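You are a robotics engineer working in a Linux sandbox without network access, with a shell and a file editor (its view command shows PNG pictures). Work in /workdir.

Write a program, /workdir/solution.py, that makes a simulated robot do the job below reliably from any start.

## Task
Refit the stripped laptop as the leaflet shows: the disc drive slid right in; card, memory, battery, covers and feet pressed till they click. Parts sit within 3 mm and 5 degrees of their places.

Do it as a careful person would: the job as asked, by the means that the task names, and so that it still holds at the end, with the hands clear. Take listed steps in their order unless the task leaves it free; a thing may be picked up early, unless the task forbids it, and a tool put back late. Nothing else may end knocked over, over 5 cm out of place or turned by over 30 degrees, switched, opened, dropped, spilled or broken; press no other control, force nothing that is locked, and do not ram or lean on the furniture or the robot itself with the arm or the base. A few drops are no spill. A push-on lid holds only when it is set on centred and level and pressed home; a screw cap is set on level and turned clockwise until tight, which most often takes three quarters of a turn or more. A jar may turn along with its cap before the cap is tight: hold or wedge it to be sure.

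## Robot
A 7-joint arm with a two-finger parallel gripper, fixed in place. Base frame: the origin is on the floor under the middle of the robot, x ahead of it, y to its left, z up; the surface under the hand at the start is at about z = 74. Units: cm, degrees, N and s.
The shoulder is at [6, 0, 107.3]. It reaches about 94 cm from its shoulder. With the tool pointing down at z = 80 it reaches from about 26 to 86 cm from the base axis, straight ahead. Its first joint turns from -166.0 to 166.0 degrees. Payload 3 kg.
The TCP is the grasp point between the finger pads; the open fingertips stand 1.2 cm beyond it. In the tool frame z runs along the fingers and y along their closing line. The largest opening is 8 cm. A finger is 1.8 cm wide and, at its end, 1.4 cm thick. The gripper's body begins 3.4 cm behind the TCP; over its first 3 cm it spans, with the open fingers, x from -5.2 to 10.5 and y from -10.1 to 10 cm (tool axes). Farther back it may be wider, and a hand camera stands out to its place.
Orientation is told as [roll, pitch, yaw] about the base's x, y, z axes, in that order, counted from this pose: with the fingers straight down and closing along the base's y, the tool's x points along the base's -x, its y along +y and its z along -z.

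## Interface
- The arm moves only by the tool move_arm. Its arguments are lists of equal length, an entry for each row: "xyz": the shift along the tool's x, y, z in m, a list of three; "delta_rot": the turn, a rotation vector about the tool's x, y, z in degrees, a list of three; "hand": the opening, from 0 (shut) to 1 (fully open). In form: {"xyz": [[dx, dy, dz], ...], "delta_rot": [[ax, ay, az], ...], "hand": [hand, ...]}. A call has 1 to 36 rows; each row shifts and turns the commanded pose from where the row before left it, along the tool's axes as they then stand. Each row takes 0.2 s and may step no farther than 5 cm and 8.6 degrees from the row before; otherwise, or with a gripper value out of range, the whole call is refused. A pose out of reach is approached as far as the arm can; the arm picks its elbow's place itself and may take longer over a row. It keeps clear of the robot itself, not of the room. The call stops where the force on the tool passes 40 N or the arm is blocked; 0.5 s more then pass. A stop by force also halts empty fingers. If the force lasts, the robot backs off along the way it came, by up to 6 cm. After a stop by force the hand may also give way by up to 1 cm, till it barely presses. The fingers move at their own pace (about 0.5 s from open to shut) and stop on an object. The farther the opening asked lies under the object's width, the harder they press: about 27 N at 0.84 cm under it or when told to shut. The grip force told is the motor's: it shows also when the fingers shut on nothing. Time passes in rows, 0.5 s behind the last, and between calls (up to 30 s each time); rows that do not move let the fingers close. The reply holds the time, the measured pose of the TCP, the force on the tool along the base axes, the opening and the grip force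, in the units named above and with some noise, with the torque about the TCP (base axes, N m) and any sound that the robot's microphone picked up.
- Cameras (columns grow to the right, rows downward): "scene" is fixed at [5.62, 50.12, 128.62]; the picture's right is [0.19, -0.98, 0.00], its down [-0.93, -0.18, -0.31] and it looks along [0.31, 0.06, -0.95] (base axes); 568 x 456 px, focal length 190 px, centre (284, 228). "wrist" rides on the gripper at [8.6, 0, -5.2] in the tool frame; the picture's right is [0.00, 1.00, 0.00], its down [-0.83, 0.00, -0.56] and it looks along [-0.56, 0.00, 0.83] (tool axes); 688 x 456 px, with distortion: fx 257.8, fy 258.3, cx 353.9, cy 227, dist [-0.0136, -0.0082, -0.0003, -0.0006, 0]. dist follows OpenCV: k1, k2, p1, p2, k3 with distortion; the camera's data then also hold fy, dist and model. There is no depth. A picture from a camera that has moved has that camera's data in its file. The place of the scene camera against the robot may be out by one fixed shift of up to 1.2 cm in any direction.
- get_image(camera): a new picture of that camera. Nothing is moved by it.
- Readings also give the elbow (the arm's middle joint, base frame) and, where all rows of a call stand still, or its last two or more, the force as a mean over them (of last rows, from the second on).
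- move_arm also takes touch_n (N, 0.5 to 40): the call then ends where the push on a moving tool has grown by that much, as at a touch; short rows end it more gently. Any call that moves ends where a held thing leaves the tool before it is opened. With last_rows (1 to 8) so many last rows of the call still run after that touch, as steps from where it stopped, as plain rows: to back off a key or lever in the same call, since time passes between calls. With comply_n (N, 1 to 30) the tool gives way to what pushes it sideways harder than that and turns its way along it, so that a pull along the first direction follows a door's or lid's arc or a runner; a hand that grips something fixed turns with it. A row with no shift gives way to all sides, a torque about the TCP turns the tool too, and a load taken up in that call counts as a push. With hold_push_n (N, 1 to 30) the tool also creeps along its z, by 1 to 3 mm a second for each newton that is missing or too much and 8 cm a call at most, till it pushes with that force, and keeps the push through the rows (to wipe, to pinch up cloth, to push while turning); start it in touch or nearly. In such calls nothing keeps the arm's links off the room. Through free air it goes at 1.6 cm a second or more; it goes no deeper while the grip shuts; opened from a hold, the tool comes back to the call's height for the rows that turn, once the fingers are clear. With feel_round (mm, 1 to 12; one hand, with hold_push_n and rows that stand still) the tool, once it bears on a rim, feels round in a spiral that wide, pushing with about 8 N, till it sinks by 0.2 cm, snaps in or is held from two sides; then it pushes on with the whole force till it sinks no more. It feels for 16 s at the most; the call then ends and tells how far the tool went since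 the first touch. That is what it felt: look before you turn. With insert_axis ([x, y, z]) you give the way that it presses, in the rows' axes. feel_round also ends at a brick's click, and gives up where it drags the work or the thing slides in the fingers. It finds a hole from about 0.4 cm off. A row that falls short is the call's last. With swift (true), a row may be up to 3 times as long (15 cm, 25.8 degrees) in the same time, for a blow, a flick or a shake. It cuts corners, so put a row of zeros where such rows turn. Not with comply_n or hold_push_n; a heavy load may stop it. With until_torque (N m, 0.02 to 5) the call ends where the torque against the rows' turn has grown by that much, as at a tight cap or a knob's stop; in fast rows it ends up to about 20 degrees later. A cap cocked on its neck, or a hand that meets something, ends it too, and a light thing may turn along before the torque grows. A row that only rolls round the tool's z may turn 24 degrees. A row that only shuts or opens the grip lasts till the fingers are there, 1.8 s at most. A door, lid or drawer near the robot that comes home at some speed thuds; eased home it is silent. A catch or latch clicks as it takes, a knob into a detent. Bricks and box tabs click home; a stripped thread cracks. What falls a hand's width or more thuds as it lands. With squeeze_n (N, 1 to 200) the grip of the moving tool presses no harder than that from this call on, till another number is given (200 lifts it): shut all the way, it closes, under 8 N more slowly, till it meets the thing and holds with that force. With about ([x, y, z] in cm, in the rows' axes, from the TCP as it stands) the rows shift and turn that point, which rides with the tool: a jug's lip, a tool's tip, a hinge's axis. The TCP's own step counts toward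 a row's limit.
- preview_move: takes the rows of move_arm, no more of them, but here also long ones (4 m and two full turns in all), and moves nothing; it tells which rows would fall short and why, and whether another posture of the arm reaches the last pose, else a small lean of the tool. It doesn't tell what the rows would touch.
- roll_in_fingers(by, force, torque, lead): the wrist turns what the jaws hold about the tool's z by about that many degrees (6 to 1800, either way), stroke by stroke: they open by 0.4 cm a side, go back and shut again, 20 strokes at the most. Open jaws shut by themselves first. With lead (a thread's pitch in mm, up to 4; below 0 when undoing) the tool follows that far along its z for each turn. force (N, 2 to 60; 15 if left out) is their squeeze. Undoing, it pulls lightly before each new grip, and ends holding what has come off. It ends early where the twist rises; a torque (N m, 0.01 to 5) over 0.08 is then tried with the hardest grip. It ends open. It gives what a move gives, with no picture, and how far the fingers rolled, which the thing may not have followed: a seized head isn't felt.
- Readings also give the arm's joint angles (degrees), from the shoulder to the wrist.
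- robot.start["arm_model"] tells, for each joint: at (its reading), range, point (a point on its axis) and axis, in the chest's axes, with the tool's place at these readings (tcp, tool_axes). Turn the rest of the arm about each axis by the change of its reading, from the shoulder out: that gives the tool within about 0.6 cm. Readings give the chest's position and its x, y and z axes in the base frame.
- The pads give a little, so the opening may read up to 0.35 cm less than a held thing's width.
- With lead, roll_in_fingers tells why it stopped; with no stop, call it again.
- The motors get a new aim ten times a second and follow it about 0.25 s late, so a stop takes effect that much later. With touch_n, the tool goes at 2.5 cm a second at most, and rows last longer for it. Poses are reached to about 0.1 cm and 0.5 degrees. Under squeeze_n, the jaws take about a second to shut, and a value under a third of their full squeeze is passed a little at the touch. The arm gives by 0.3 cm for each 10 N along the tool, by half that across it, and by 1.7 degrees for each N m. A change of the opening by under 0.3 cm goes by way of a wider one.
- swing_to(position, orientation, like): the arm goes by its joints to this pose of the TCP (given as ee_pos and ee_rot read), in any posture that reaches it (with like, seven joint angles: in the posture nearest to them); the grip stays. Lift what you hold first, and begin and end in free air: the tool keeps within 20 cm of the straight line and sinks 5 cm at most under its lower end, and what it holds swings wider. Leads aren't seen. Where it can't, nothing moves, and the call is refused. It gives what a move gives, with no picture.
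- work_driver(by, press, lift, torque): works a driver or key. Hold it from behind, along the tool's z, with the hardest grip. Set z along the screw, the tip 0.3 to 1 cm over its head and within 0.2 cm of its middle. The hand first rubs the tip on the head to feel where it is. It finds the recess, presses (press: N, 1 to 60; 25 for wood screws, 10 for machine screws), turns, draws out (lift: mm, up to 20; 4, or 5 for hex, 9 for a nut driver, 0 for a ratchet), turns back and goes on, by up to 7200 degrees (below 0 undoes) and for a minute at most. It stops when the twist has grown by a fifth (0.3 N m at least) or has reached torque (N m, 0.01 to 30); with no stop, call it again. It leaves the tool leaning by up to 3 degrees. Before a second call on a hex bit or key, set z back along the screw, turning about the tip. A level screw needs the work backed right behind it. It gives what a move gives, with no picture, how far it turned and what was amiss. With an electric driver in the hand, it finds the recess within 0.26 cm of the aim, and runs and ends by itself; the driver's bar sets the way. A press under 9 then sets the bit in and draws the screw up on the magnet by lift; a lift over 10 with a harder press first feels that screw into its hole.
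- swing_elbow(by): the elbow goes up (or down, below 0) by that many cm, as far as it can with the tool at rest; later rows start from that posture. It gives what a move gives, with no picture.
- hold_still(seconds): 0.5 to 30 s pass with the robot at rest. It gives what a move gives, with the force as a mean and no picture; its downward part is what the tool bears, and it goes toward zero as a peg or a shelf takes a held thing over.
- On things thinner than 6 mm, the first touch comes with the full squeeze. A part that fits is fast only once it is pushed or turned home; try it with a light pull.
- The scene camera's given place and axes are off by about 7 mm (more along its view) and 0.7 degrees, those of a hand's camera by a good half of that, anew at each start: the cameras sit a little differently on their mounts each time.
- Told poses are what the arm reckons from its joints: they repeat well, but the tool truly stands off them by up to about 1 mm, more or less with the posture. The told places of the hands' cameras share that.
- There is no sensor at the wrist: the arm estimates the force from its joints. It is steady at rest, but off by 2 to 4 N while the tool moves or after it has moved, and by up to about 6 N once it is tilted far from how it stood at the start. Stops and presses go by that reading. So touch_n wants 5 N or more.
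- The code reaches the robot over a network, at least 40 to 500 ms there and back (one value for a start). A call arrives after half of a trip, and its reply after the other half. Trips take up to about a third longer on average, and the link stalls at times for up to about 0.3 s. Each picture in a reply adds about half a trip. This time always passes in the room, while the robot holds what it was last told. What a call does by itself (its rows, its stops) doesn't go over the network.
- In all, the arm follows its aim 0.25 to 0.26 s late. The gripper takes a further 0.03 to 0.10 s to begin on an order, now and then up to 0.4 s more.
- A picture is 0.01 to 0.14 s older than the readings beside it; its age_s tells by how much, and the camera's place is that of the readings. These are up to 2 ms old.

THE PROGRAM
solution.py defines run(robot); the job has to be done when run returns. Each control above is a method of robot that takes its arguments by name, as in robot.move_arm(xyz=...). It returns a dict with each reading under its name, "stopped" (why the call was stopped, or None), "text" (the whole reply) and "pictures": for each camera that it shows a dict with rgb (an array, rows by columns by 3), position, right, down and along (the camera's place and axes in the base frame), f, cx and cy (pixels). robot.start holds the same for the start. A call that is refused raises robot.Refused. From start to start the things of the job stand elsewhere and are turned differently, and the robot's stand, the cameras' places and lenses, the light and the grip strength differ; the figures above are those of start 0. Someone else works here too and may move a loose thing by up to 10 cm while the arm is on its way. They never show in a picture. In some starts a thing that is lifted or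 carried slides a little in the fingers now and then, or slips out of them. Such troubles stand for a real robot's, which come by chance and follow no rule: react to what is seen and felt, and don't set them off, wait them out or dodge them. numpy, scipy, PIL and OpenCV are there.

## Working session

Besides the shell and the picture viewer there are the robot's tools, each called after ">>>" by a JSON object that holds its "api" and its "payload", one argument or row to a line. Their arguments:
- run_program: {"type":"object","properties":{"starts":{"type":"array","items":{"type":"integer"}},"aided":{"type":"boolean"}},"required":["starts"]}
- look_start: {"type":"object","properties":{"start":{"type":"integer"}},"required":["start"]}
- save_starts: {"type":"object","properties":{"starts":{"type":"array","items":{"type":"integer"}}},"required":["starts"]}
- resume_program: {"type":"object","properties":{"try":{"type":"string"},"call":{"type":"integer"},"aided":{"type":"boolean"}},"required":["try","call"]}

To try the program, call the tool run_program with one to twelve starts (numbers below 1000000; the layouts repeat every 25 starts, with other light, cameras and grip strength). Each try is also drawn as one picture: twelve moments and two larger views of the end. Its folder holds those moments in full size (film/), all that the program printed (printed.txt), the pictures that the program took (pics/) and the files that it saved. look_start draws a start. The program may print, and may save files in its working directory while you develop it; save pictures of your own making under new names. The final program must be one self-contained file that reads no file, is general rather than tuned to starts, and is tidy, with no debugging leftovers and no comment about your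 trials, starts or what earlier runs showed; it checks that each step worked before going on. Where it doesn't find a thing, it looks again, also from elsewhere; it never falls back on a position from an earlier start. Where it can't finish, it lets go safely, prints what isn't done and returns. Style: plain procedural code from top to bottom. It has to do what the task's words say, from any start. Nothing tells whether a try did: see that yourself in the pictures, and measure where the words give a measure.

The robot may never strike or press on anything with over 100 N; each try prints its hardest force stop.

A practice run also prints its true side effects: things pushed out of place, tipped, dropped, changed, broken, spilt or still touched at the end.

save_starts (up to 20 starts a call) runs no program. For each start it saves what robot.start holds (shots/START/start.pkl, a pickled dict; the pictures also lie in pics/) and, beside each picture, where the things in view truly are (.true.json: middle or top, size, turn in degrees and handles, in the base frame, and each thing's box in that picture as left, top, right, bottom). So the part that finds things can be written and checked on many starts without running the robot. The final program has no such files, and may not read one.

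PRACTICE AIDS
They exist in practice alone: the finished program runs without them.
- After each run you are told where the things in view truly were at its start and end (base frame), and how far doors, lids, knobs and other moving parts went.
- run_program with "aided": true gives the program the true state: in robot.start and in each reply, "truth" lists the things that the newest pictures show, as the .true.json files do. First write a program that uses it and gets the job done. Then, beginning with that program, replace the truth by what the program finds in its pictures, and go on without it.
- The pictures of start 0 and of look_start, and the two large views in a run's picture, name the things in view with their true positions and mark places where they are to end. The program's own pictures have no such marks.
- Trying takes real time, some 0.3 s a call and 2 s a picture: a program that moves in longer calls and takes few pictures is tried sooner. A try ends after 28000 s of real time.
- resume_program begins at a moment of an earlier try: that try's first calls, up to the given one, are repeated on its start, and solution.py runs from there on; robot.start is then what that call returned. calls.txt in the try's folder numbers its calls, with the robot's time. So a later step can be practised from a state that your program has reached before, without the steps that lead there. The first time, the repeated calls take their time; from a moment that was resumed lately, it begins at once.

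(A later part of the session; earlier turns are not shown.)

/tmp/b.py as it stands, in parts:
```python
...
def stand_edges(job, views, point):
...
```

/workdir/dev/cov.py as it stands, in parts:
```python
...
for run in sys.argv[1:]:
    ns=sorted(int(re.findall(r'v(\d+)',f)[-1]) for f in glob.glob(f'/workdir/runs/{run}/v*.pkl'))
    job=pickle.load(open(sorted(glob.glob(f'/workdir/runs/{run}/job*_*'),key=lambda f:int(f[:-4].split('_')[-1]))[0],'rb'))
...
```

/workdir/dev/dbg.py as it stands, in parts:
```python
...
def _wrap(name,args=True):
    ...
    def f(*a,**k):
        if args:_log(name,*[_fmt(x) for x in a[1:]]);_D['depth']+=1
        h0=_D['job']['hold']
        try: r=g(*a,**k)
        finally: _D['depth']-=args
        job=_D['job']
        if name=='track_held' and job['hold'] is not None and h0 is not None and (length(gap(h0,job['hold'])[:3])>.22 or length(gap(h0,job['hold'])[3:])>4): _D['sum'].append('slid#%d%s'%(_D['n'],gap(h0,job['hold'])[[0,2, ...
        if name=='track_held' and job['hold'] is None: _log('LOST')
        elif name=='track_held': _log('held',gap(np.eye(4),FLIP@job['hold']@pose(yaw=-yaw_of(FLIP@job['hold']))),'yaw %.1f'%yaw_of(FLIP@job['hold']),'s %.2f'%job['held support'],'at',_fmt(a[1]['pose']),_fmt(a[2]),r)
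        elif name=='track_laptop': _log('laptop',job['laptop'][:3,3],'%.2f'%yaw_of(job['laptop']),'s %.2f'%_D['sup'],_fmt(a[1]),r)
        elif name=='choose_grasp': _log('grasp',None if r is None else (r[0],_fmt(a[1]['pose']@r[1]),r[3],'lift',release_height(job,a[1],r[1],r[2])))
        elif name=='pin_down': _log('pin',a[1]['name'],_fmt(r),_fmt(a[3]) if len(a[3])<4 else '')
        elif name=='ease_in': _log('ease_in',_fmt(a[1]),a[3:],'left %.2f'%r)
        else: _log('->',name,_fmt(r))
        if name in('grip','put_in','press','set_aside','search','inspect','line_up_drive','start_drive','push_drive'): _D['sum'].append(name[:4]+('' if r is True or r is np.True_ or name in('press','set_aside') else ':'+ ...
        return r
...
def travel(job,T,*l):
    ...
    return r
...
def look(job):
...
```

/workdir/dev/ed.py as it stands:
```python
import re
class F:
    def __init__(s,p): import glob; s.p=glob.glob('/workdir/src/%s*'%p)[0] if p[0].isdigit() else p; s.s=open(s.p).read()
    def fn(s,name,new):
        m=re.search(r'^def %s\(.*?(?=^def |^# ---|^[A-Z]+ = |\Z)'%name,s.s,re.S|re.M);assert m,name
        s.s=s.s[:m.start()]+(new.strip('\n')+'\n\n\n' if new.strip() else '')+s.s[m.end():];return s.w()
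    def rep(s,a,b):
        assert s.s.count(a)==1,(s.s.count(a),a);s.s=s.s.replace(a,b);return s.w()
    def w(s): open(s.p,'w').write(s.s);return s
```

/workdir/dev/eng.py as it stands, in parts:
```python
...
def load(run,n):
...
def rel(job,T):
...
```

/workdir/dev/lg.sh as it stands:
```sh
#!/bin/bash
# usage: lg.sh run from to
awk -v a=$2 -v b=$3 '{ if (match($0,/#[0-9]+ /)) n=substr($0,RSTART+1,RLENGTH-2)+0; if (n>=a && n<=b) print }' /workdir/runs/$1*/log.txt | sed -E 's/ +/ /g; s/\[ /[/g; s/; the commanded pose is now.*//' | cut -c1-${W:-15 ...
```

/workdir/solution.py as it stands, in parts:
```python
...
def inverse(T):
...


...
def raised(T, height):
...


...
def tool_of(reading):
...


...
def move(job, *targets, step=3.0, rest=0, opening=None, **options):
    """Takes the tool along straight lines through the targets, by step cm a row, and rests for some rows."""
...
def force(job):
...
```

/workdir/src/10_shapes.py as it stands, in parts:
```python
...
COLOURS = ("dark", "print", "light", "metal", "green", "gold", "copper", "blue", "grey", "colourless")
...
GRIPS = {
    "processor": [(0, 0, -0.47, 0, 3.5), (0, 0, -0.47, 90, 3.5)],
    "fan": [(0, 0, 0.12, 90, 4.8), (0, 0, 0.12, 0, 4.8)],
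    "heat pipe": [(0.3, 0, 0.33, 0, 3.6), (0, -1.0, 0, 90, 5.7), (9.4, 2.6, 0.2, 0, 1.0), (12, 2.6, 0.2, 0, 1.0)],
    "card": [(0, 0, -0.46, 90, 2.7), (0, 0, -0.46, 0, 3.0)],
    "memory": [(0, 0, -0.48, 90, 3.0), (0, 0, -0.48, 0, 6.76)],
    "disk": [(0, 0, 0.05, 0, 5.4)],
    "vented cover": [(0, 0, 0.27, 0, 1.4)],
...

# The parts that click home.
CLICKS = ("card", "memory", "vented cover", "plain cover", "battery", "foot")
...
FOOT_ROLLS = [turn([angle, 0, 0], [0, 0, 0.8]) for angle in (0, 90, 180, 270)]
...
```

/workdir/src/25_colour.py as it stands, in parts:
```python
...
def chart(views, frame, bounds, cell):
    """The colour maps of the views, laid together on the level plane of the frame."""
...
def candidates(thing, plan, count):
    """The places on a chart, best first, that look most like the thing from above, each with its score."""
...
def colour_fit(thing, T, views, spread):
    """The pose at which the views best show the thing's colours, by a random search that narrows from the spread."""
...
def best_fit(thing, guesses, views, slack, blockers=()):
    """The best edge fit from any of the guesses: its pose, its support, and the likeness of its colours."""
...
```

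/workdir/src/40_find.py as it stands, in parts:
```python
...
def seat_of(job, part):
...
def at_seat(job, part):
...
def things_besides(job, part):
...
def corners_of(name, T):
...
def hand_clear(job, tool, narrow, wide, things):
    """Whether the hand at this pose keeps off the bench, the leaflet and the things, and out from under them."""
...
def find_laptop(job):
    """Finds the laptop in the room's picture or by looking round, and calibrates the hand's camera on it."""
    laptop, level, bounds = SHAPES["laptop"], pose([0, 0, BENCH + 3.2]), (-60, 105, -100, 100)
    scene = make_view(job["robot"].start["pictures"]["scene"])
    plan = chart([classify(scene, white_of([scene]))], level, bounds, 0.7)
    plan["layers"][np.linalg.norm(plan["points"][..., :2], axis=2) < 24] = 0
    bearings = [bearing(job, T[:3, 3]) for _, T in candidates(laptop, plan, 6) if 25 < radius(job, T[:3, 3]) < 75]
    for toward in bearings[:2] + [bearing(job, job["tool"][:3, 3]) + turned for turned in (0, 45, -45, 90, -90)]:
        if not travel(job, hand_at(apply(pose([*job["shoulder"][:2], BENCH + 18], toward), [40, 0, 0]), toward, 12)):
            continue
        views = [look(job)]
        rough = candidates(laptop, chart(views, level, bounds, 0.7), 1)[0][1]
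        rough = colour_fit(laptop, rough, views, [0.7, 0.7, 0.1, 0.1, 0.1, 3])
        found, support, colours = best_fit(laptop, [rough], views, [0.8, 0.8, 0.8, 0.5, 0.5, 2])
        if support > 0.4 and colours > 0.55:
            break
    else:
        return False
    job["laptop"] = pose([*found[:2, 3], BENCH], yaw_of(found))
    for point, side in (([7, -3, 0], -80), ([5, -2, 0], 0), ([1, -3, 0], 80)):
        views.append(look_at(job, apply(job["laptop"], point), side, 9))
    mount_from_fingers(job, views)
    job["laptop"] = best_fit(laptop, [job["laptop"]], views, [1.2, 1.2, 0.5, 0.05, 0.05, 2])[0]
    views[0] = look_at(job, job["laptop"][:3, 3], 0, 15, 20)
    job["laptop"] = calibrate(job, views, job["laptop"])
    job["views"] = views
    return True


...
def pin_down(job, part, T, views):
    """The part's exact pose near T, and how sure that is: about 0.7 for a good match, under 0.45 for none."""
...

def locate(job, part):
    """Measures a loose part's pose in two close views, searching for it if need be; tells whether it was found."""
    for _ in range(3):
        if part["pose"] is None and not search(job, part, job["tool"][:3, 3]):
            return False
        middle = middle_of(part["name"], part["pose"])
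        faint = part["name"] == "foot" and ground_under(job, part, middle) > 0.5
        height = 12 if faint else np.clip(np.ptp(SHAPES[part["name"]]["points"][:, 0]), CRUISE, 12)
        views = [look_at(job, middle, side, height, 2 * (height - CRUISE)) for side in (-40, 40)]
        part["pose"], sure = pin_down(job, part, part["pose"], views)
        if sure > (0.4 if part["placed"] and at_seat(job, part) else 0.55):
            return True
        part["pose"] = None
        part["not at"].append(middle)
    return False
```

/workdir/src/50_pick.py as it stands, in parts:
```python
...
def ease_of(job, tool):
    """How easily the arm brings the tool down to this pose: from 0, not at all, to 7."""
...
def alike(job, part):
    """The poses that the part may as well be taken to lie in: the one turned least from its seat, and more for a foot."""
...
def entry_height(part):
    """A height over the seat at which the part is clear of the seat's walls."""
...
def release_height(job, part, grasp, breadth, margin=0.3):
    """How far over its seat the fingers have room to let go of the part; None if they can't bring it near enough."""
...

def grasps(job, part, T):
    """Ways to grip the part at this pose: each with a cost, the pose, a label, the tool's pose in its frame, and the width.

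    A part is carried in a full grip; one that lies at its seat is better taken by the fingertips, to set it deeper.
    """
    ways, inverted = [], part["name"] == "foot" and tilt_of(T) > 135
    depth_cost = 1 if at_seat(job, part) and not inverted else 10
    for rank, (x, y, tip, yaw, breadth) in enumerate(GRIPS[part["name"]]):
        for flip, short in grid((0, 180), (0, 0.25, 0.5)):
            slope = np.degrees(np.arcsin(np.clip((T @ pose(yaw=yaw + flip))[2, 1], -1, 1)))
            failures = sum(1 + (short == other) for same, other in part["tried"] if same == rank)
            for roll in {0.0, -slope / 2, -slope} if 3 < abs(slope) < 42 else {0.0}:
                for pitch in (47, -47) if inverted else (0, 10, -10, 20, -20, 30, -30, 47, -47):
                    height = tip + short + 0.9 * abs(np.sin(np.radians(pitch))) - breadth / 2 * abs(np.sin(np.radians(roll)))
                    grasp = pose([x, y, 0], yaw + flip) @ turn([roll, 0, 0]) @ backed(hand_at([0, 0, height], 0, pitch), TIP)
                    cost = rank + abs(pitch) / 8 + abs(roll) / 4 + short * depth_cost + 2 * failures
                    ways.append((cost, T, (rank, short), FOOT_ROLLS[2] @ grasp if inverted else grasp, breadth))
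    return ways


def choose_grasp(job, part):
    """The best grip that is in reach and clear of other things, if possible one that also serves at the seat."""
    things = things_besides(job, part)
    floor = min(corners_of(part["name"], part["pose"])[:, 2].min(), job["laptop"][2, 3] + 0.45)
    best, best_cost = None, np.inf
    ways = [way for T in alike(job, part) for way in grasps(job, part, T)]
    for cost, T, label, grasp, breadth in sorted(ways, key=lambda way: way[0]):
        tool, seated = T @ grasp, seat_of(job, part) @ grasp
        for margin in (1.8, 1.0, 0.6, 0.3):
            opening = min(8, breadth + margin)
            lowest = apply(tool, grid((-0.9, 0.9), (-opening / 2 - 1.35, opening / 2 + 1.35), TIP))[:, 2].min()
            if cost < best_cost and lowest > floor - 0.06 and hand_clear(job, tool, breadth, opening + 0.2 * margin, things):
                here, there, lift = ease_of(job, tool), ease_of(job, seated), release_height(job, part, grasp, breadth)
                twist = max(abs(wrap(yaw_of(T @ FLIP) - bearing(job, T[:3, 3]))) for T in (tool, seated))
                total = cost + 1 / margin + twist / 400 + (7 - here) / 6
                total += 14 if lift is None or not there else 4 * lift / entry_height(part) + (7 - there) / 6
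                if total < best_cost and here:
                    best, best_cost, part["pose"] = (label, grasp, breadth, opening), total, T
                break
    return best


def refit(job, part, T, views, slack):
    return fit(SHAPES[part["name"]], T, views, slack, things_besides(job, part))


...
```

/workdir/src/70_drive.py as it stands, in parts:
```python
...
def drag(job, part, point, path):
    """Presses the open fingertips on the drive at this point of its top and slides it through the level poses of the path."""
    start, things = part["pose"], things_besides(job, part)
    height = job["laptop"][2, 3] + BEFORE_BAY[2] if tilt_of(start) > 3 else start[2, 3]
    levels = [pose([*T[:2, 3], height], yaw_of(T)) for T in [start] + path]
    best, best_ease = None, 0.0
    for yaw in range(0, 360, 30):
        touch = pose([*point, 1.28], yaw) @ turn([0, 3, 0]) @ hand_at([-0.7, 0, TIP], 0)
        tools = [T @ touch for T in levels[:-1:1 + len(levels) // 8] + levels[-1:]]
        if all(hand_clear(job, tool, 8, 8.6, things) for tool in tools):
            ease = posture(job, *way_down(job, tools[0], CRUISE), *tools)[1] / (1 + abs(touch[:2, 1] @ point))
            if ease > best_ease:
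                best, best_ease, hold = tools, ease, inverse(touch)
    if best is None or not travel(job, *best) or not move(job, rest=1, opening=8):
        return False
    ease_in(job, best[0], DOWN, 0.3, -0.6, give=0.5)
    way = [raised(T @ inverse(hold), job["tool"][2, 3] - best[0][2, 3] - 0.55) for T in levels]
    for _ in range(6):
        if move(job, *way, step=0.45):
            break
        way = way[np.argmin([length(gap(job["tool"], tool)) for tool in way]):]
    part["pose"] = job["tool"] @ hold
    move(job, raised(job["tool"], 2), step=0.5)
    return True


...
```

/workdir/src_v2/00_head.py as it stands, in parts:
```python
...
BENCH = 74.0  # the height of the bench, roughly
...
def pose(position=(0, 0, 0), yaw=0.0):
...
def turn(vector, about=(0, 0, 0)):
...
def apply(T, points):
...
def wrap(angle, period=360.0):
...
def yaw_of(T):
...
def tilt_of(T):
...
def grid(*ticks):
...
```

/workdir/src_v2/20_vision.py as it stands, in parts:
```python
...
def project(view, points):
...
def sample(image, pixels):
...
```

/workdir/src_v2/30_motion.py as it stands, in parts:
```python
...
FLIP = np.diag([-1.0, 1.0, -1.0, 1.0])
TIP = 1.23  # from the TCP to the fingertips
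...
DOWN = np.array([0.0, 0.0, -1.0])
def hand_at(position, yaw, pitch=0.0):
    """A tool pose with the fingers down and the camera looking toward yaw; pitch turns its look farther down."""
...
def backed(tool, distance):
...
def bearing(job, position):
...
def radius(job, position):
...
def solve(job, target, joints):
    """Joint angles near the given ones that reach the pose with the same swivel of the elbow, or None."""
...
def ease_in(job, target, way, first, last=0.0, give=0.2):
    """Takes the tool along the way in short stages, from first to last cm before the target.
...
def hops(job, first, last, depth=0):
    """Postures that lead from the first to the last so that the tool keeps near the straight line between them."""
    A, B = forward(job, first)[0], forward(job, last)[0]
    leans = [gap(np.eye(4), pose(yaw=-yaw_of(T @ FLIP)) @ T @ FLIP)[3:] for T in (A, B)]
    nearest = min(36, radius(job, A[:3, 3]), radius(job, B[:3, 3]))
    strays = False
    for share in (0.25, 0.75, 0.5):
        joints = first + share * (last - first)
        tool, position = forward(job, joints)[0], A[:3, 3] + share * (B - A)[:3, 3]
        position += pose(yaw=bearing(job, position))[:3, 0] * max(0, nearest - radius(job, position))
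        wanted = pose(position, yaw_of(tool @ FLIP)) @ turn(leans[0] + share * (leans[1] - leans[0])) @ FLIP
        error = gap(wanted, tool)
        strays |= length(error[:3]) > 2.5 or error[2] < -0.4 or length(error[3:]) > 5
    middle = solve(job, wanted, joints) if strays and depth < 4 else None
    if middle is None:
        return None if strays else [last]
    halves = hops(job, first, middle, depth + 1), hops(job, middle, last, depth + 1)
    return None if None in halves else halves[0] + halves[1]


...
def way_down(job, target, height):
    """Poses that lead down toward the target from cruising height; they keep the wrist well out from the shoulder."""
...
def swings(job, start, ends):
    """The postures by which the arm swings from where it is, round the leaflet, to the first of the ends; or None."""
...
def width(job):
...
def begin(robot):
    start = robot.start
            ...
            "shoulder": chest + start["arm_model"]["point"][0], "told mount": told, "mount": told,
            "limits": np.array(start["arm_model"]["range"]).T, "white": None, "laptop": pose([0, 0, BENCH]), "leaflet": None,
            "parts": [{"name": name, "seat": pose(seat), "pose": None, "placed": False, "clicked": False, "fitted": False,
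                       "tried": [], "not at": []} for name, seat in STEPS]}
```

View /workdir/dev/a.png

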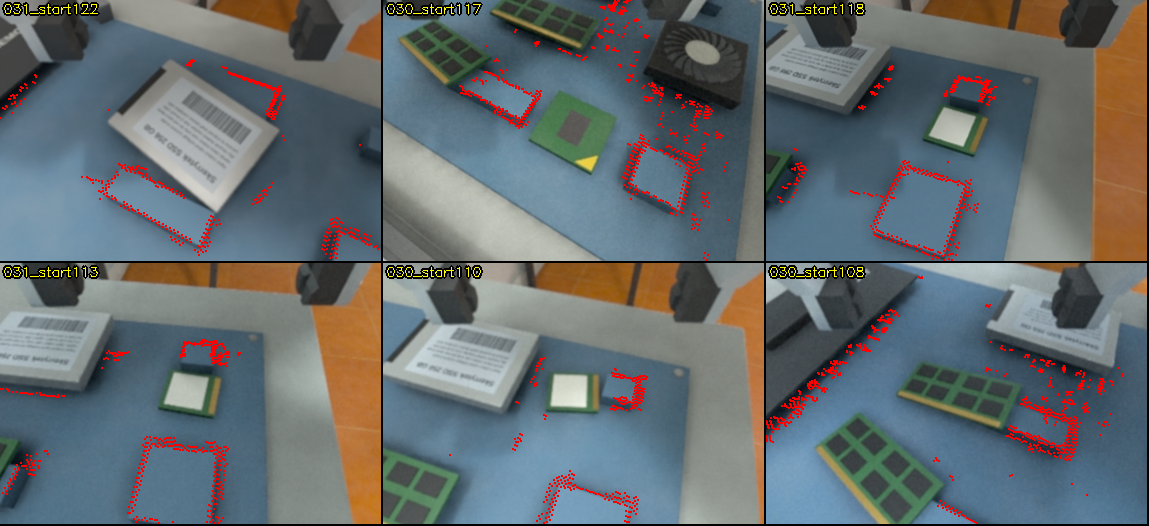

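```bash
cd /workdir && grep -h "no travel" runs/03[01]*/log.txt | sed -E 's/ +/ /g; s/\[ /[/g' | grep -v "left the" | cut -c1-130; cat > /tmp/a.py <<'E'
exec(open('/workdir/dev/eng.py').read())
job=load('031_start124',117)['job'];job['reading']['joint angles']=[78.1, 52.2, 2.2, 68.5, -8.3, 66.3, -37.2]
T=job['laptop']@pose([-36.57,11.09,5.02],-90.46)@turn([.73,46.54,0])@FLIP;T2=backed(T,-2.4)
down=way_down(job,T,7.5);print(posture(job,*down,T,T2),rel(job,job['aim']@FLIP))
_h=hops
def hops(job,a,b,depth=0):
    r=_h(job,a,b,depth);print(depth,a.round(0),b.round(0),None if r is None else len(r));return r
_p=posture
def posture(job,*t):
    r=_p(job,*t);print('posture',rel(job,t[0]@FLIP),r);return r
print(swings(job,job['aim'],[*down,T,T2]))
E
python3 /tmp/a.py
```

```text
 no travel [-34.41 14.6 5.38 1.4 30. 0.09] None [78.1, 49.6, 1.9, 74.2, -11.4, 60.1, -62.2]
 no travel [-34.36 14.65 5.19 -0.12 30.07 -0.22] None [78.1, 50.0, 2.0, 73.3, -11.3, 60.7, -62.4]
 no travel [-27.83 21.33 18. -0. 12. 147.78] None [83.4, -10.9, -3.2, 154.2, -1.2, 48.8, 0.8]
 no travel [-34.35 14.72 5.19 0.7 29.81 -0.3 ] None [78.2, 49.6, 1.9, 74.1, -11.5, 60.1, -62.0]
 no travel [-36.57 11.09 5.02 0.73 46.54 -90.46] None [78.1, 52.2, 2.2, 68.5, -8.3, 66.3, -37.2]
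(array([ 87.67,  67.63,   0.  ,  58.05, -63.28,  34.25, -88.82]), 7.0) [-22.04   7.3   12.    -0.     9.   165.36]
posture [-36.57  11.09   7.5    0.73  46.54 -90.46] (array([ 87.67,  67.63,   0.  ,  58.05, -63.28,  34.25, -88.82]), 7.0)
0 [ 78.  52.   2.  68.  -8.  66. -37.] [ 88.  68.   0.  58. -63.  34. -89.] None
None
```

```bash
cd /workdir && cat > /tmp/e.py <<'E'
exec(open('dev/ed.py').read())
F('30').rep('''    middle = solve(job, wanted, joints) if strays and depth < 4 else None
    if middle is None:
        return None if strays else [last]
    halves = hops(job, first, middle, depth + 1), hops(job, middle, last, depth + 1)
    return None if None in halves else halves[0] + halves[1]
''','''    if not strays:
        return [last]
    for nearer in (0, 1.5, 4) if depth < 4 else ():
        middle = solve(job, pose(-nearer * pose(yaw=bearing(job, position))[:3, 0]) @ wanted, joints)
        if middle is not None:
            halves = hops(job, first, middle, depth + 1), hops(job, middle, last, depth + 1)
            return None if None in halves else halves[0] + halves[1]
    return None
''')
E
python3 /tmp/e.py; python3 /tmp/a.py | cut -c1-150 | head -12; grep -E "pin drive|line_up_drive drive|refit" runs/031_start114/log.txt | awk '/drive/{print}' | sed -E 's/ +/ /g' | cut -c1-80| sed -n 2,9p; W=78 dev/lg.sh 031_start114 348 357;  grep -E "pin drive" runs/031_start106/log.txt | sed -E 's/ +/ /g' | cut -c1-80| sed -n 2,5p; W=78 dev/lg.sh 031_start106 335 343; W=78 dev/lg.sh 031_start106 362 369; grep -h "limit at" runs/031_start114/log.txt | head -2 | cut -c60-
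```

```text
(array([ 87.67,  67.63,   0.  ,  58.05, -63.28,  34.25, -88.82]), 7.0) [-22.04   7.3   12.    -0.     9.   165.36]
posture [-36.57  11.09   7.5    0.73  46.54 -90.46] (array([ 87.67,  67.63,   0.  ,  58.05, -63.28,  34.25, -88.82]), 7.0)
1 [ 78.  52.   2.  68.  -8.  66. -37.] [ 87.  66.   1.  49. -30.  73. -69.] 1
1 [ 87.  66.   1.  49. -30.  73. -69.] [ 88.  68.   0.  58. -63.  34. -89.] 1
0 [ 78.  52.   2.  68.  -8.  66. -37.] [ 88.  68.   0.  58. -63.  34. -89.] 2
[array([ 87.41,  66.25,   1.1 ,  48.87, -29.69,  72.81, -69.25]), array([ 87.67,  67.63,   0.  ,  58.05, -63.28,  34.25, -88.82])]
pin drive ([ -30.52 -10.33 1.46 -0.52 -0.25 -108.49],0.43) 
pin drive ([ 23.51 -14.54 0.92 -0.47 3.09 102.98],0.14) 
pin drive ([ 38.24 -15.22 1.24 -0.66 0.53 9.64],0.20) 
pin drive ([ 7.77 -16.17 1.62 -4.2 -0.7 66.72],0.14) 
 pin drive ([ -27.39 -11.36 1.46 0.04 0.05 -108.24],0.76) (v340,v343)
line_up_drive drive
 pin drive ([-27.31 -6.86 1.5 0.14 0.18 -84.11],0.81) (v361,v364)
line_up_drive drive
 #348 mo t536 [-27.9 -11.73 4.01 0.1 3.2 41.78] F [0. -0.7 2. ] w 7.99
 #349 mo t538 [-27.9 -11.73 4. 0.1 3.1 41.78] F [1.6 -1.9 6.6] w 7.99
 #350 mo t539 [-27.9 -11.72 4. 0.1 3. 41.78] F [-0.9 -2.2 11.8] w 7.99
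 ease_in [-27.86 -11.78 4. -0. 3. 41.76] (0.3, -0.6) left 0.00
 #351 mo t540 [-27.9 -11.55 4. -0. 3.1 41.78] F [-0.8 -1.1 -2.9] w 7.99 ('stop
 #352 mo t542 [-27.95 -10.95 4. -0. 3.1 41.78] F [-1.5 -1.2 -0.6] w 7.99 ('sto
 #353 mo t544 [-27.89 -10.43 4. -0. 3.1 41.88] F [-1.5 0.6 -1.4] w 7.99 ('stop
 #354 mo t547 [-27.82 -10.54 4.04 0.1 3.1 41.78] F [-0.8 0.2 -1. ] w 7.99 ('st
 #355 mo t549 [-27.86 -10.37 4.06 -0.2 3. 41.79] F [-0.5 -0.2 -0.7] w 7.99 ('s
 #356 mo t556 [-27.58 -8.43 4.01 0.1 2.8 72.18] F [-0.6 -0.1 -1.5] w 7.99 ('st
 #357 mo t558 [-27.61 -8.44 5.97 0.1 2.8 72.18] F [0.4 -0.1 -2. ] w 7.99
-> line_up_drive True
locate drive
 pin drive ([ -25.79 -10.29 1.45 0.13 -0.11 -170.66],0.75) (v323,v326)
 pin drive ([-25.49 -4.18 1.5 -0.03 0.11 -24.01],0.81) (v348,v351)
 pin drive ([-24.99 -2.69 1.51 -0.09 0.03 -5.28],0.80) (v373,v376)
 pin drive ([-24.65 -3.64 1.5 -0.11 -0.02 -0.81],0.80) (v396,v399)
 #335 mo t456 [-27.47 -10.66 4.01 -0. 2.7 90. ] F [-2.8 1. 11.2] w 8.0
 #336 mo t463 [-26.5 -9.99 3.99 0. 2.6 149.5 ] F [-2. -0.6 12.7] w 8.0
 #337 mo t471 [-26.46 -9.31 4.02 0.1 2.8 -153.1 ] F [-0.4 0.1 1.1] w 8.0 ('sto
 #338 mo t473 [-26.4 -8.76 4.04 0.1 2.9 -151.1 ] F [-1. 0.6 2.5] w 8.0 ('stopp
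 #339 mo t474 [-26.14 -8.24 4.01 -0.1 2.9 -150.09] F [-0.4 1.3 1.6] w 8.0 ('st
 #340 mo t476 [-26.12 -8.2 4. -0.1 2.6 -149.89] F [-0.2 0.8 1.7] w 8.0 ('stopp
 #341 mo t477 [-26.13 -8.01 4. 0.1 2.8 -149.9 ] F [0.8 -0.2 2.7] w 8.0 ('stopp
 #342 mo t481 [-24.34 -3.53 4. 0. 2.9 -149.7 ] F [-1.7 -4.2 14.9] w 8.0
 #343 mo t483 [-24.36 -3.49 6. -0.2 3.2 -149.89] F [1.3 -0.3 0.7] w 8.0
-> line_up_drive True
locate drive
 #362 mo t508 [-26.08 -4.49 4.03 -0. 2.7 35.93] F [1.5 -0.3 5.2] w 8.0
 #363 mo t509 [-26.08 -4.49 4.03 -0. 2.7 35.93] F [0.3 -1.6 7.9] w 8.0
 #364 mo t510 [-26.08 -4.49 4.03 -0. 2.7 35.93] F [1.5 -4.2 14.7] w 8.0
 ease_in [-25.98 -4.52 4.06 -0. 3. 35.82] (0.3, -0.6) left -0.04
 #365 mo t514 [-28.51 -9.15 4.04 -0. 2.6 45.63] F [1.3 0.3 4.3] w 8.0 ('stoppe
 #366 mo t516 [-28.49 -9.44 4.03 0. 2.7 46.43] F [0.5 0.1 1.9] w 8.0 ('stopped
 #367 mo t517 [-28.36 -9.54 4.02 -0. 2.6 46.43] F [1.5 0.6 1.2] w 8.0 ('stoppe
 #368 mo t522 [-25.04 -4.11 4.02 0.1 2.9 59.83] F [0.1 0.1 12.3] w 8.0
 #369 mo t524 [-25.09 -4.07 6. 0.2 3.1 59.93] F [1.3 1.1 1.2] w 8.0
-> line_up_drive True
locate drive
  -0.6 -0.5] w 0.0 ('heard', 'snap') ('stopped in row 2', 'the force on the tool passed its limit at 40 N (the readings are from after the stop); the commanded pose is n')
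F [-0.8 -1.1 -2.9] w 7.99 ('stopped in row 4', 'the force on the tool passed its limit at 40 N (the readings are from after the stop); the commanded pose is n')
```

```bash
cd /workdir && cat src/*.py > solution.py && cat >> solution.py <<'E'

def run(robot):
    import pickle
    np.set_printoptions(suppress=True,precision=2,linewidth=200)
    job=pickle.load(open('/workdir/runs/031_start114/v343.pkl','rb'))['job'];job['robot']=robot
    job['reading']=robot.start;job['tool']=tool_of(robot.start);job['aim']=raised(job['tool'],-0.35);job['opening']=8
    L=job['laptop'];T0=job['tool']
    def rep(s):
        R=inverse(L)@job['tool']@FLIP;print(s,R[:3,3],(force(job)@L[:3,:3]).round(0),np.array(job['reading']['torque'])@L[:3,:3],str(job['reading']['stopped'])[:50])
    for i in range(7):
        move(job,pose(L[:3,1]*0.15)@job['aim'],step=0.1);rep('slow')
    for i in range(2):
        move(job,pose(-L[:3,1]*0.5)@job['aim'],step=0.1);rep('back')
    move(job,raised(job['aim'],-0.2));rep('press')
    for i in range(4):
        move(job,pose(L[:3,1]*0.25)@job['aim'],step=0.1);rep('slow')
    move(job,pose(-L[:3,1]*1)@job['aim'],step=0.1);rep('back')
    move(job,pose(L[:3,1]*1.8)@job['aim'],step=0.45,touch_n=18);rep('fast')
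E
```

```text
(no output)
```

>>> {"api": "resume_program", "payload": {
  "try": "031_start114",
  "call": 350
}}

```text
start 114: the program ran to its end; ended at 562 s after 16 calls; force stops 1, the hardest at 40 N; side effects: lap drive is still touched; picture: runs/032_start114/film.png
truly, at the start (base frame, cm): laptop processor middle [13.6, -30.2, 75.2], turned -142.0 degrees; heat pipe middle [73.6, -9.5, 75.9], turned -135.0 degrees; laptop fan middle [9.8, -34.5, 75.8], turned -135.0 degrees; small solid-state disk middle [11.7, -45.9, 75.7], turned -45.0 degrees; slim disc drive middle [52.2, 6.6, 76.2], turned 117.0 degrees; wireless card middle [4.6, -39.1, 75.5], turned -136.0 degrees; laptop memory stick middle [21.3, -34.7, 75.4], turned -141.0 degrees; laptop memory stick middle [16.2, -40.0, 75.4], turned -123.0 degrees; long battery pack middle [71.1, 20.8, 74.9], turned -29.0 degrees; vented bay cover middle [65.0, -5.3, 75.8], turned -135.0 degrees; plain bay cover middle [28.5, -51.4, 75.8], turned -135.0 degrees; push-in foot middle [47.8, -36.5, 74.8], turned -96.0 degrees; push-in foot middle [0.0, -42.1, 74.8], turned 147.0 degrees; stripped laptop middle [40.7, -20.9, 75.6], turned -135.0 degrees; leaflet middle [66.8, -42.3, 87.3], turned -130.0 degrees
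truly, at the end (base frame, cm): heat pipe middle [37.7, -26.2, 76.3], turned -136.0 degrees; laptop fan middle [32.9, -28.9, 76.2], turned -135.0 degrees; small solid-state disk middle [27.6, -23.9, 76.5], turned -135.0 degrees; slim disc drive middle [53.1, 6.0, 76.2], turned 116.0 degrees; wireless card middle [36.1, -24.9, 76.4], turned -135.0 degrees; laptop memory stick middle [35.4, -16.1, 76.4], turned -135.0 degrees; laptop memory stick middle [32.2, -19.4, 76.4], turned -135.0 degrees; long battery pack middle [71.1, 20.8, 74.9], turned -29.0 degrees; vented bay cover middle [65.0, -5.3, 75.8], turned -135.0 degrees; plain bay cover middle [28.5, -51.4, 75.8], turned -135.0 degrees; push-in foot middle [0.0, -42.1, 74.8], turned 147.0 degrees; stripped laptop middle [40.8, -20.7, 75.6], turned -135.0 degrees; coin cell middle [75.7, 32.5, 75.5], turned -135.0 degrees; cooler fan middle [89.3, 17.9, 75.0], turned -135.0 degrees; thumb nut middle [79.6, 36.8, 75.2], turned -135.0 degrees; storage stick middle [85.9, 35.0, 75.4], turned -135.0 degrees
slow [-27.95 -11.67   4.  ] [-0. -4. 12.] [-0.   -0.66  0.1 ] None
slow [-27.98 -11.51   4.02] [ 3. -7. 30.] [-0.57 -0.94  0.27] None
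slow [-28.02 -11.33   4.  ] [-0. -6. 13.] [ 0.31 -0.34  0.12] None
slow [-28.01 -11.18   4.02] [-1. -5. 12.] [ 0.2  -0.45  0.17] None
slow [-28.01 -11.04   3.99] [-3. -3. 12.] [-0.33 -0.8  -0.05] None
slow [-28.03 -10.91   4.  ] [-2. -3. 13.] [-0.45 -0.7   0.08] None
slow [-28.04 -10.71   4.01] [-1. -3. 14.] [-0.27 -0.54 -0.03] None
back [-28.04 -10.94   4.01] [ 0.  5. 12.] [-0.16 -0.39  0.29] None
back [-28.05 -11.35   4.  ] [ 2.  3. 12.] [ 0.49  0.05 -0.03] None
press [-28.04 -11.41   4.  ] [ 1.  3. 18.] [-0.01 -0.35  0.17] None
slow [-28.04 -11.41   4.  ] [ 3. -4. 18.] [ 0.3  -0.24  0.1 ] None
slow [-28.07 -11.25   3.99] [-1. -4. 19.] [-0.33 -0.77 -0.02] None
slow [-28.11 -11.     3.99] [ 1. -7. 19.] [ 0.17 -0.37 -0.12] None
slow [-28.09 -10.62   4.  ] [-2. -1. 16.] [-0.46 -0.66  0.07] None
back [-28.12 -11.63   4.03] [-1.  0. -1.] [ 0.07  0.1  -0.11] None
fast [-28.11  -9.83   4.04] [-1. -0. -1.] [ 0.31 -0.16  0.01] None
```

```bash
cd /workdir && cat > /tmp/e.py <<'E'
exec(open('dev/ed.py').read())
F('70').rep('ease_in(job, best[0], DOWN, 0.3, -0.6, give=0.5)','ease_in(job, best[0], DOWN, 0.3, -0.45, give=0.3)').rep('best[0][2, 3] - 0.55)','best[0][2, 3] - 0.42)')
F('10').rep('"disk": [(0, 0, 0.05, 0, 5.4)],','"disk": [(0, 0, 0.05, 0, 5.4), (0, 0, 0.05, 90, 7.75)],').rep('''# The parts that click home.''','''# How far along its edges a part can also be gripped off its middle.
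LEEWAY = {"processor": 1.3, "fan": 1.5, "card": 1.0, "memory": 1.4, "disk": 2.8, "battery": 2.0}

# The parts that click home.''')
f=F('40')
f.rep('''    bearings = [bearing(job, T[:3, 3]) for _, T in candidates(laptop, plan, 6) if 25 < radius(job, T[:3, 3]) < 75]
    for toward in bearings[:2] + [bearing(job, job["tool"][:3, 3]) + turned for turned in (0, 45, -45, 90, -90)]:
        if not travel(job, hand_at(apply(pose([*job["shoulder"][:2], BENCH + 18], toward), [40, 0, 0]), toward, 12)):
            continue
        views = [look(job)]
        rough = candidates(laptop, chart(views, level, bounds, 0.7), 1)[0][1]
        rough = colour_fit(laptop, rough, views, [0.7, 0.7, 0.1, 0.1, 0.1, 3])
        found, support, colours = best_fit(laptop, [rough], views, [0.8, 0.8, 0.8, 0.5, 0.5, 2])
''','''    hints = [T for _, T in candidates(laptop, plan, 6) if 25 < radius(job, T[:3, 3]) < 75][:2]
    places = [(bearing(job, T[:3, 3]), np.clip(radius(job, T[:3, 3]) - 4, 40, 52), side) for T in hints for side in (0, 35)]
    places += [(bearing(job, job["tool"][:3, 3]) + turned, 46, 0) for turned in (0, 35, -35, 70, -70, 105, -105)]
    for toward, distance, side in places:
        if not travel(job, hand_at(apply(pose([*job["shoulder"][:2], BENCH + 18], toward), [distance, 0, 0]), toward + side, 12)):
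            continue
        views = [look(job)]
        roughs = [T for _, T in candidates(laptop, chart(views, level, bounds, 0.7), 1)] + hints
        roughs = [colour_fit(laptop, T, views, [0.7, 0.7, 0.1, 0.1, 0.1, 3]) for T in roughs]
        guesses = [T @ pose(yaw=yaw) for T in roughs for yaw in (0, -2, 2)]
        found, support, colours = best_fit(laptop, guesses, views, [0.8, 0.8, 0.8, 0.5, 0.5, 2])
''')
f.rep('''def locate(job, part):''','''def stand_edges(job, views, point):
    """Points on the top edges of the blue stands round this point: sharp steps on which two views agree at that height."""
    x, y = np.meshgrid(np.arange(-12, 12, 0.1), np.arange(-12, 12, 0.1))
    points = apply(pose([*point[:2], job["laptop"][2, 3] + 1.3], yaw_of(job["laptop"])), np.stack([x, y, 0 * x], -1))
    steps = []
    for view in views:
        pixels = project(view, points)
        blue = cv2.erode(sample(view["colours"][..., COLOURS.index("blue")].copy(), pixels), np.ones((7, 7))) > 120
        for slope, size in zip(np.gradient(np.log(sample(view["image"], pixels)[..., 2] + 60)), ((9, 1), (1, 9))):
            slope, across = np.abs(cv2.blur(slope, size)), np.ones(size)
            sharp = (slope - 1.5 * cv2.morphologyEx(slope, cv2.MORPH_OPEN, across)) * blue
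            crest = cv2.dilate(sharp * (slope == cv2.dilate(slope, across[:3, :3])), np.ones((3, 3)))
            steps.append(cv2.erode(crest, across[:5, :5].T))
    return points[np.minimum(steps[:2], steps[2:]).max(0) > 0.007]


def locate(job, part):''').rep('''else 0.55):
''','''else 0.55):
            job["stands"] = stand_edges(job, views, middle)
''')
F('30').rep('"leaflet": None,\n','"leaflet": None,\n            "stands": np.zeros((0, 3)),\n')
f=F('50')
f.fn('grasps','''
def grasps(job, part, T):
    """Ways to grip the part at this pose: each with a cost, the pose, a label, the tool's pose in its frame, and the width.

    A part is carried in a full grip; one that lies at its seat is better taken by the fingertips, to set it deeper.
    """
    ways, inverted = [], part["name"] == "foot" and tilt_of(T) > 135
    depth_cost, leeway = 1 if at_seat(job, part) and not inverted else 10, LEEWAY.get(part["name"], 0)
    for rank, (x, y, tip, yaw, breadth) in enumerate(GRIPS[part["name"]]):
        for flip, short, aside in grid((0, 180), (0, 0.25, 0.5), sorted({0, leeway, -leeway})):
            place = pose([x, y, 0], yaw) @ pose([aside, 0, 0], flip)
            slope = np.degrees(np.arcsin(np.clip((T @ place)[2, 1], -1, 1)))
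            label = (rank, aside, short)
            failures = sum(2 * (other[:2] == label[:2]) + (other[0] == rank) + (other == label) for other in part["tried"])
            for roll in {0.0, -slope / 2, -slope} if 3 < abs(slope) < 42 else {0.0}:
                for pitch in (47, -47) if inverted else (0, 10, -10, 20, -20, 30, -30, 38, 47, -47):
                    height = tip + short + 0.9 * abs(np.sin(np.radians(pitch))) - breadth / 2 * abs(np.sin(np.radians(roll)))
                    grasp = place @ turn([roll, 0, 0]) @ backed(hand_at([0, 0, height], 0, pitch), TIP)
                    cost = rank + abs(pitch) / 8 + abs(roll) / 4 + short * depth_cost + 4 * (aside != 0) + 1.5 * failures
                    ways.append((cost, T, label, FOOT_ROLLS[2] @ grasp if inverted else grasp, breadth))
    return ways


def crowding(job, tool, narrow, wide):
    """A cost for the edges of stands that the fingers would come down on."""
    x, y, z = apply(inverse(tool), job["stands"]).T
    return min(16, np.sum((np.abs(x) < 0.95) & (np.abs(y) > narrow / 2 + 0.1) & (np.abs(y) < wide / 2 + 1.5) & (z < TIP - 0.1)))
''')
f.fn('choose_grasp','''
def choose_grasp(job, part):
    """The best grip that is in reach and clear of other things, if possible one that also serves at the seat."""
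    things = things_besides(job, part)
    floor = min(corners_of(part["name"], part["pose"])[:, 2].min(), job["laptop"][2, 3] + 0.45)
    best, best_cost = None, np.inf
    ways = [way for T in alike(job, part) for way in grasps(job, part, T)]
    for cost, T, label, grasp, breadth in sorted(ways, key=lambda way: way[0]):
        tool, seated = T @ grasp, seat_of(job, part) @ grasp
        openings = [min(8, breadth + margin) for margin in (1.8, 1.0, 0.6, 0.3) if cost < best_cost]
        for extra, opening in sorted({(1 / (wide - breadth) + crowding(job, tool, breadth, wide), wide) for wide in openings}):
            lowest = apply(tool, grid((-0.9, 0.9), (-opening / 2 - 1.35, opening / 2 + 1.35), TIP))[:, 2].min()
            if (cost + extra < best_cost and lowest > floor - 0.06
                    and hand_clear(job, tool, breadth, opening + 0.2 * (opening - breadth), things)):
                here = ease_of(job, tool)
                if here:
                    there, lift = ease_of(job, seated), release_height(job, part, grasp, breadth)
                    twist = max(abs(wrap(yaw_of(end @ FLIP) - bearing(job, end[:3, 3]))) for end in (tool, seated))
                    total = cost + extra + twist / 400 + (7 - here) / 6
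                    total += 14 if lift is None or not there else 4 * lift / entry_height(part) + (7 - there) / 6
                    if total < best_cost:
                        best, best_cost, part["pose"] = (label, grasp, breadth, opening), total, T
                break
    return best
''')
E
python3 /tmp/e.py; cat > dev/cg.py <<'E'
# usage: cg.py run:index[:view] ... : replays locate's end and choose_grasp
exec(open('/workdir/dev/eng.py').read())
import re
from multiprocessing import Pool
def one(arg):
    cv2.setNumThreads(1)
    run,i,*n=arg.split(':');i=int(i)
    have=sorted(int(os.path.basename(f)[1:-4]) for f in glob.glob(f'runs/{run}/v*.pkl'))
    n0=int(n[0])-1 if n else int(glob.glob(f'runs/{run}/job{i}_*')[0][:-4].split('_')[-1]);ns=[k for k in have if k>n0][:2]
    vs=[load(run,k) for k in ns];job=vs[0]['job'];p=job['parts'][i];p['tried']=[]
    p['pose'],s=pin_down(job,p,p['pose'],vs);T=p['pose'];o=[]
    for E in (np.zeros((0,3)),stand_edges(job,vs,T[:3,3])):
        job['stands']=E;p['pose']=T;t=time.time();r=choose_grasp(job,p)
        o.append('None' if r is None else '%s %s o%.1f l%s c%d'%(np.array(r[0]),rel(job,p['pose']@r[1]@FLIP)[3:].round(0),r[3],np.round(release_height(job,p,r[1],r[2]) if release_height(job,p,r[1],r[2]) is not None else -1,2),crowding(job,p['pose']@r[1],r[2],r[3])))
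    return '%s %s %s %.0fs'%(arg[9:],p['name'],o[0]+(' => '+o[1] if o[1]!=o[0] else ''),time.time()-t)
with Pool(2) as P:
    for r in P.imap(one,sys.argv[1:]):
        if '=>' in r or not os.environ.get('Q'): print(re.sub(' +',' ',r),flush=True)
E
python3 dev/cg.py 031_start122:6:336 030_start117:0:67 031_start118:3 031_start113:3 030_start110:3 030_start108:4 030_start108:5 031_start124:2 031_start122:2 031_start111:0 031_start111:3 031_start114:10
```

```text
122:6:336 disk [0. 0. 0.25] [-11. -3. 77.] o7.2 l0.88 c0 => [0. 2.8 0. ] [-11. -3. 77.] o6.0 l1.12 c0 8s
117:0:67 processor [0. 0. 0.5] [ -0. -0. 180.] o5.3 l0.08 c0 => [1. 0. 0.5] [ 0. -0. 90.] o5.3 l0.28 c0 1s
118:3 card [0. 0. 0.5] [-1. 0. 87.] o4.5 l0.48 c0 => [1. 0. 0.5] [-0. -1. -3.] o4.8 l1.0 c0 2s
113:3 card [0. 0. 0.5] [-1. -0. 86.] o4.5 l0.48 c0 => [1. 0. 0.5] [ 0. -1. -4.] o4.8 l1.0 c0 2s
110:3 card [0. 0. 0.5] [ -1. 0. 104.] o4.5 l0.48 c0 1s
108:4 memory [0. 0. 0.] [-0. 13. 88.] o4.8 l0.76 c0 2s
108:5 memory [0. 0. 0.25] [ 0. 9. 74.] o4.8 l0.6 c0 3s
124:2 heat pipe [1. 0. 0.25] [ 1. 38. -91.] o7.5 l1.28 c0 16s
122:2 heat pipe [0. 0. 0.] [ 1. 30. -0.] o5.4 l0.96 c0 17s
111:0 processor [1. 0. 0.25] [ 0. 21. 94.] o5.3 l0.52 c0 2s
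111:3 card [1. 0. 0.25] [ 0. 33. 179.] o4.8 l1.24 c0 6s
114:10 battery [0. 0. 0.] [ -1. 0. 107.] o6.5 l0.0 c0 0s
```

```bash
cd /workdir && wc -l src/*.py && grep -n "label" src/*.py
```

```text
   70 src/00_head.py
  230 src/10_shapes.py
   96 src/20_vision.py
  175 src/25_colour.py
  314 src/30_motion.py
  273 src/40_find.py
  197 src/50_pick.py
  120 src/60_place.py
   89 src/70_drive.py
   16 src/90_run.py
 1580 total
src/10_shapes.py:45:    labels = np.zeros(((corners.max(0) + 2 * rim - low) * scale).astype(int)[::-1], np.uint8)
src/10_shapes.py:47:        cv2.fillPoly(labels, [np.round((face[0] - low) * scale).astype(np.int32)], number + 1)
src/10_shapes.py:48:    even = cv2.morphologyEx(labels, cv2.MORPH_GRADIENT, np.ones((3, 3))) == 0
src/10_shapes.py:49:    colours = np.array([-1] + [COLOURS.index(face[2]) for face in faces])[labels]
src/10_shapes.py:50:    heights = np.array([faces[0][1]] + [face[1] for face in faces])[labels]
src/10_shapes.py:53:        y, x = np.nonzero(even & (colours == colour) & (cv2.dilate(labels, np.ones((25, 25))) > 0))
src/50_pick.py:39:    """Ways to grip the part at this pose: each with a cost, the pose, a label, the tool's pose in its frame, and the width.
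src/50_pick.py:49:            label = (rank, aside, short)
src/50_pick.py:50:            failures = sum(2 * (other[:2] == label[:2]) + (other[0] == rank) + (other == label) for other in part["tried"])
src/50_pick.py:56:                    ways.append((cost, T, label, FOOT_ROLLS[2] @ grasp if inverted else grasp, breadth))
src/50_pick.py:72:    for cost, T, label, grasp, breadth in sorted(ways, key=lambda way: way[0]):
src/50_pick.py:86:                        best, best_cost, part["pose"] = (label, grasp, breadth, opening), total, T
src/50_pick.py:95:def grip(job, part, label, grasp, breadth, opening):
src/50_pick.py:98:    part["tried"].append(label)
src/50_pick.py:105:    part["pose"], target, spare = found, found @ grasp, 0.5 - label[1]
```

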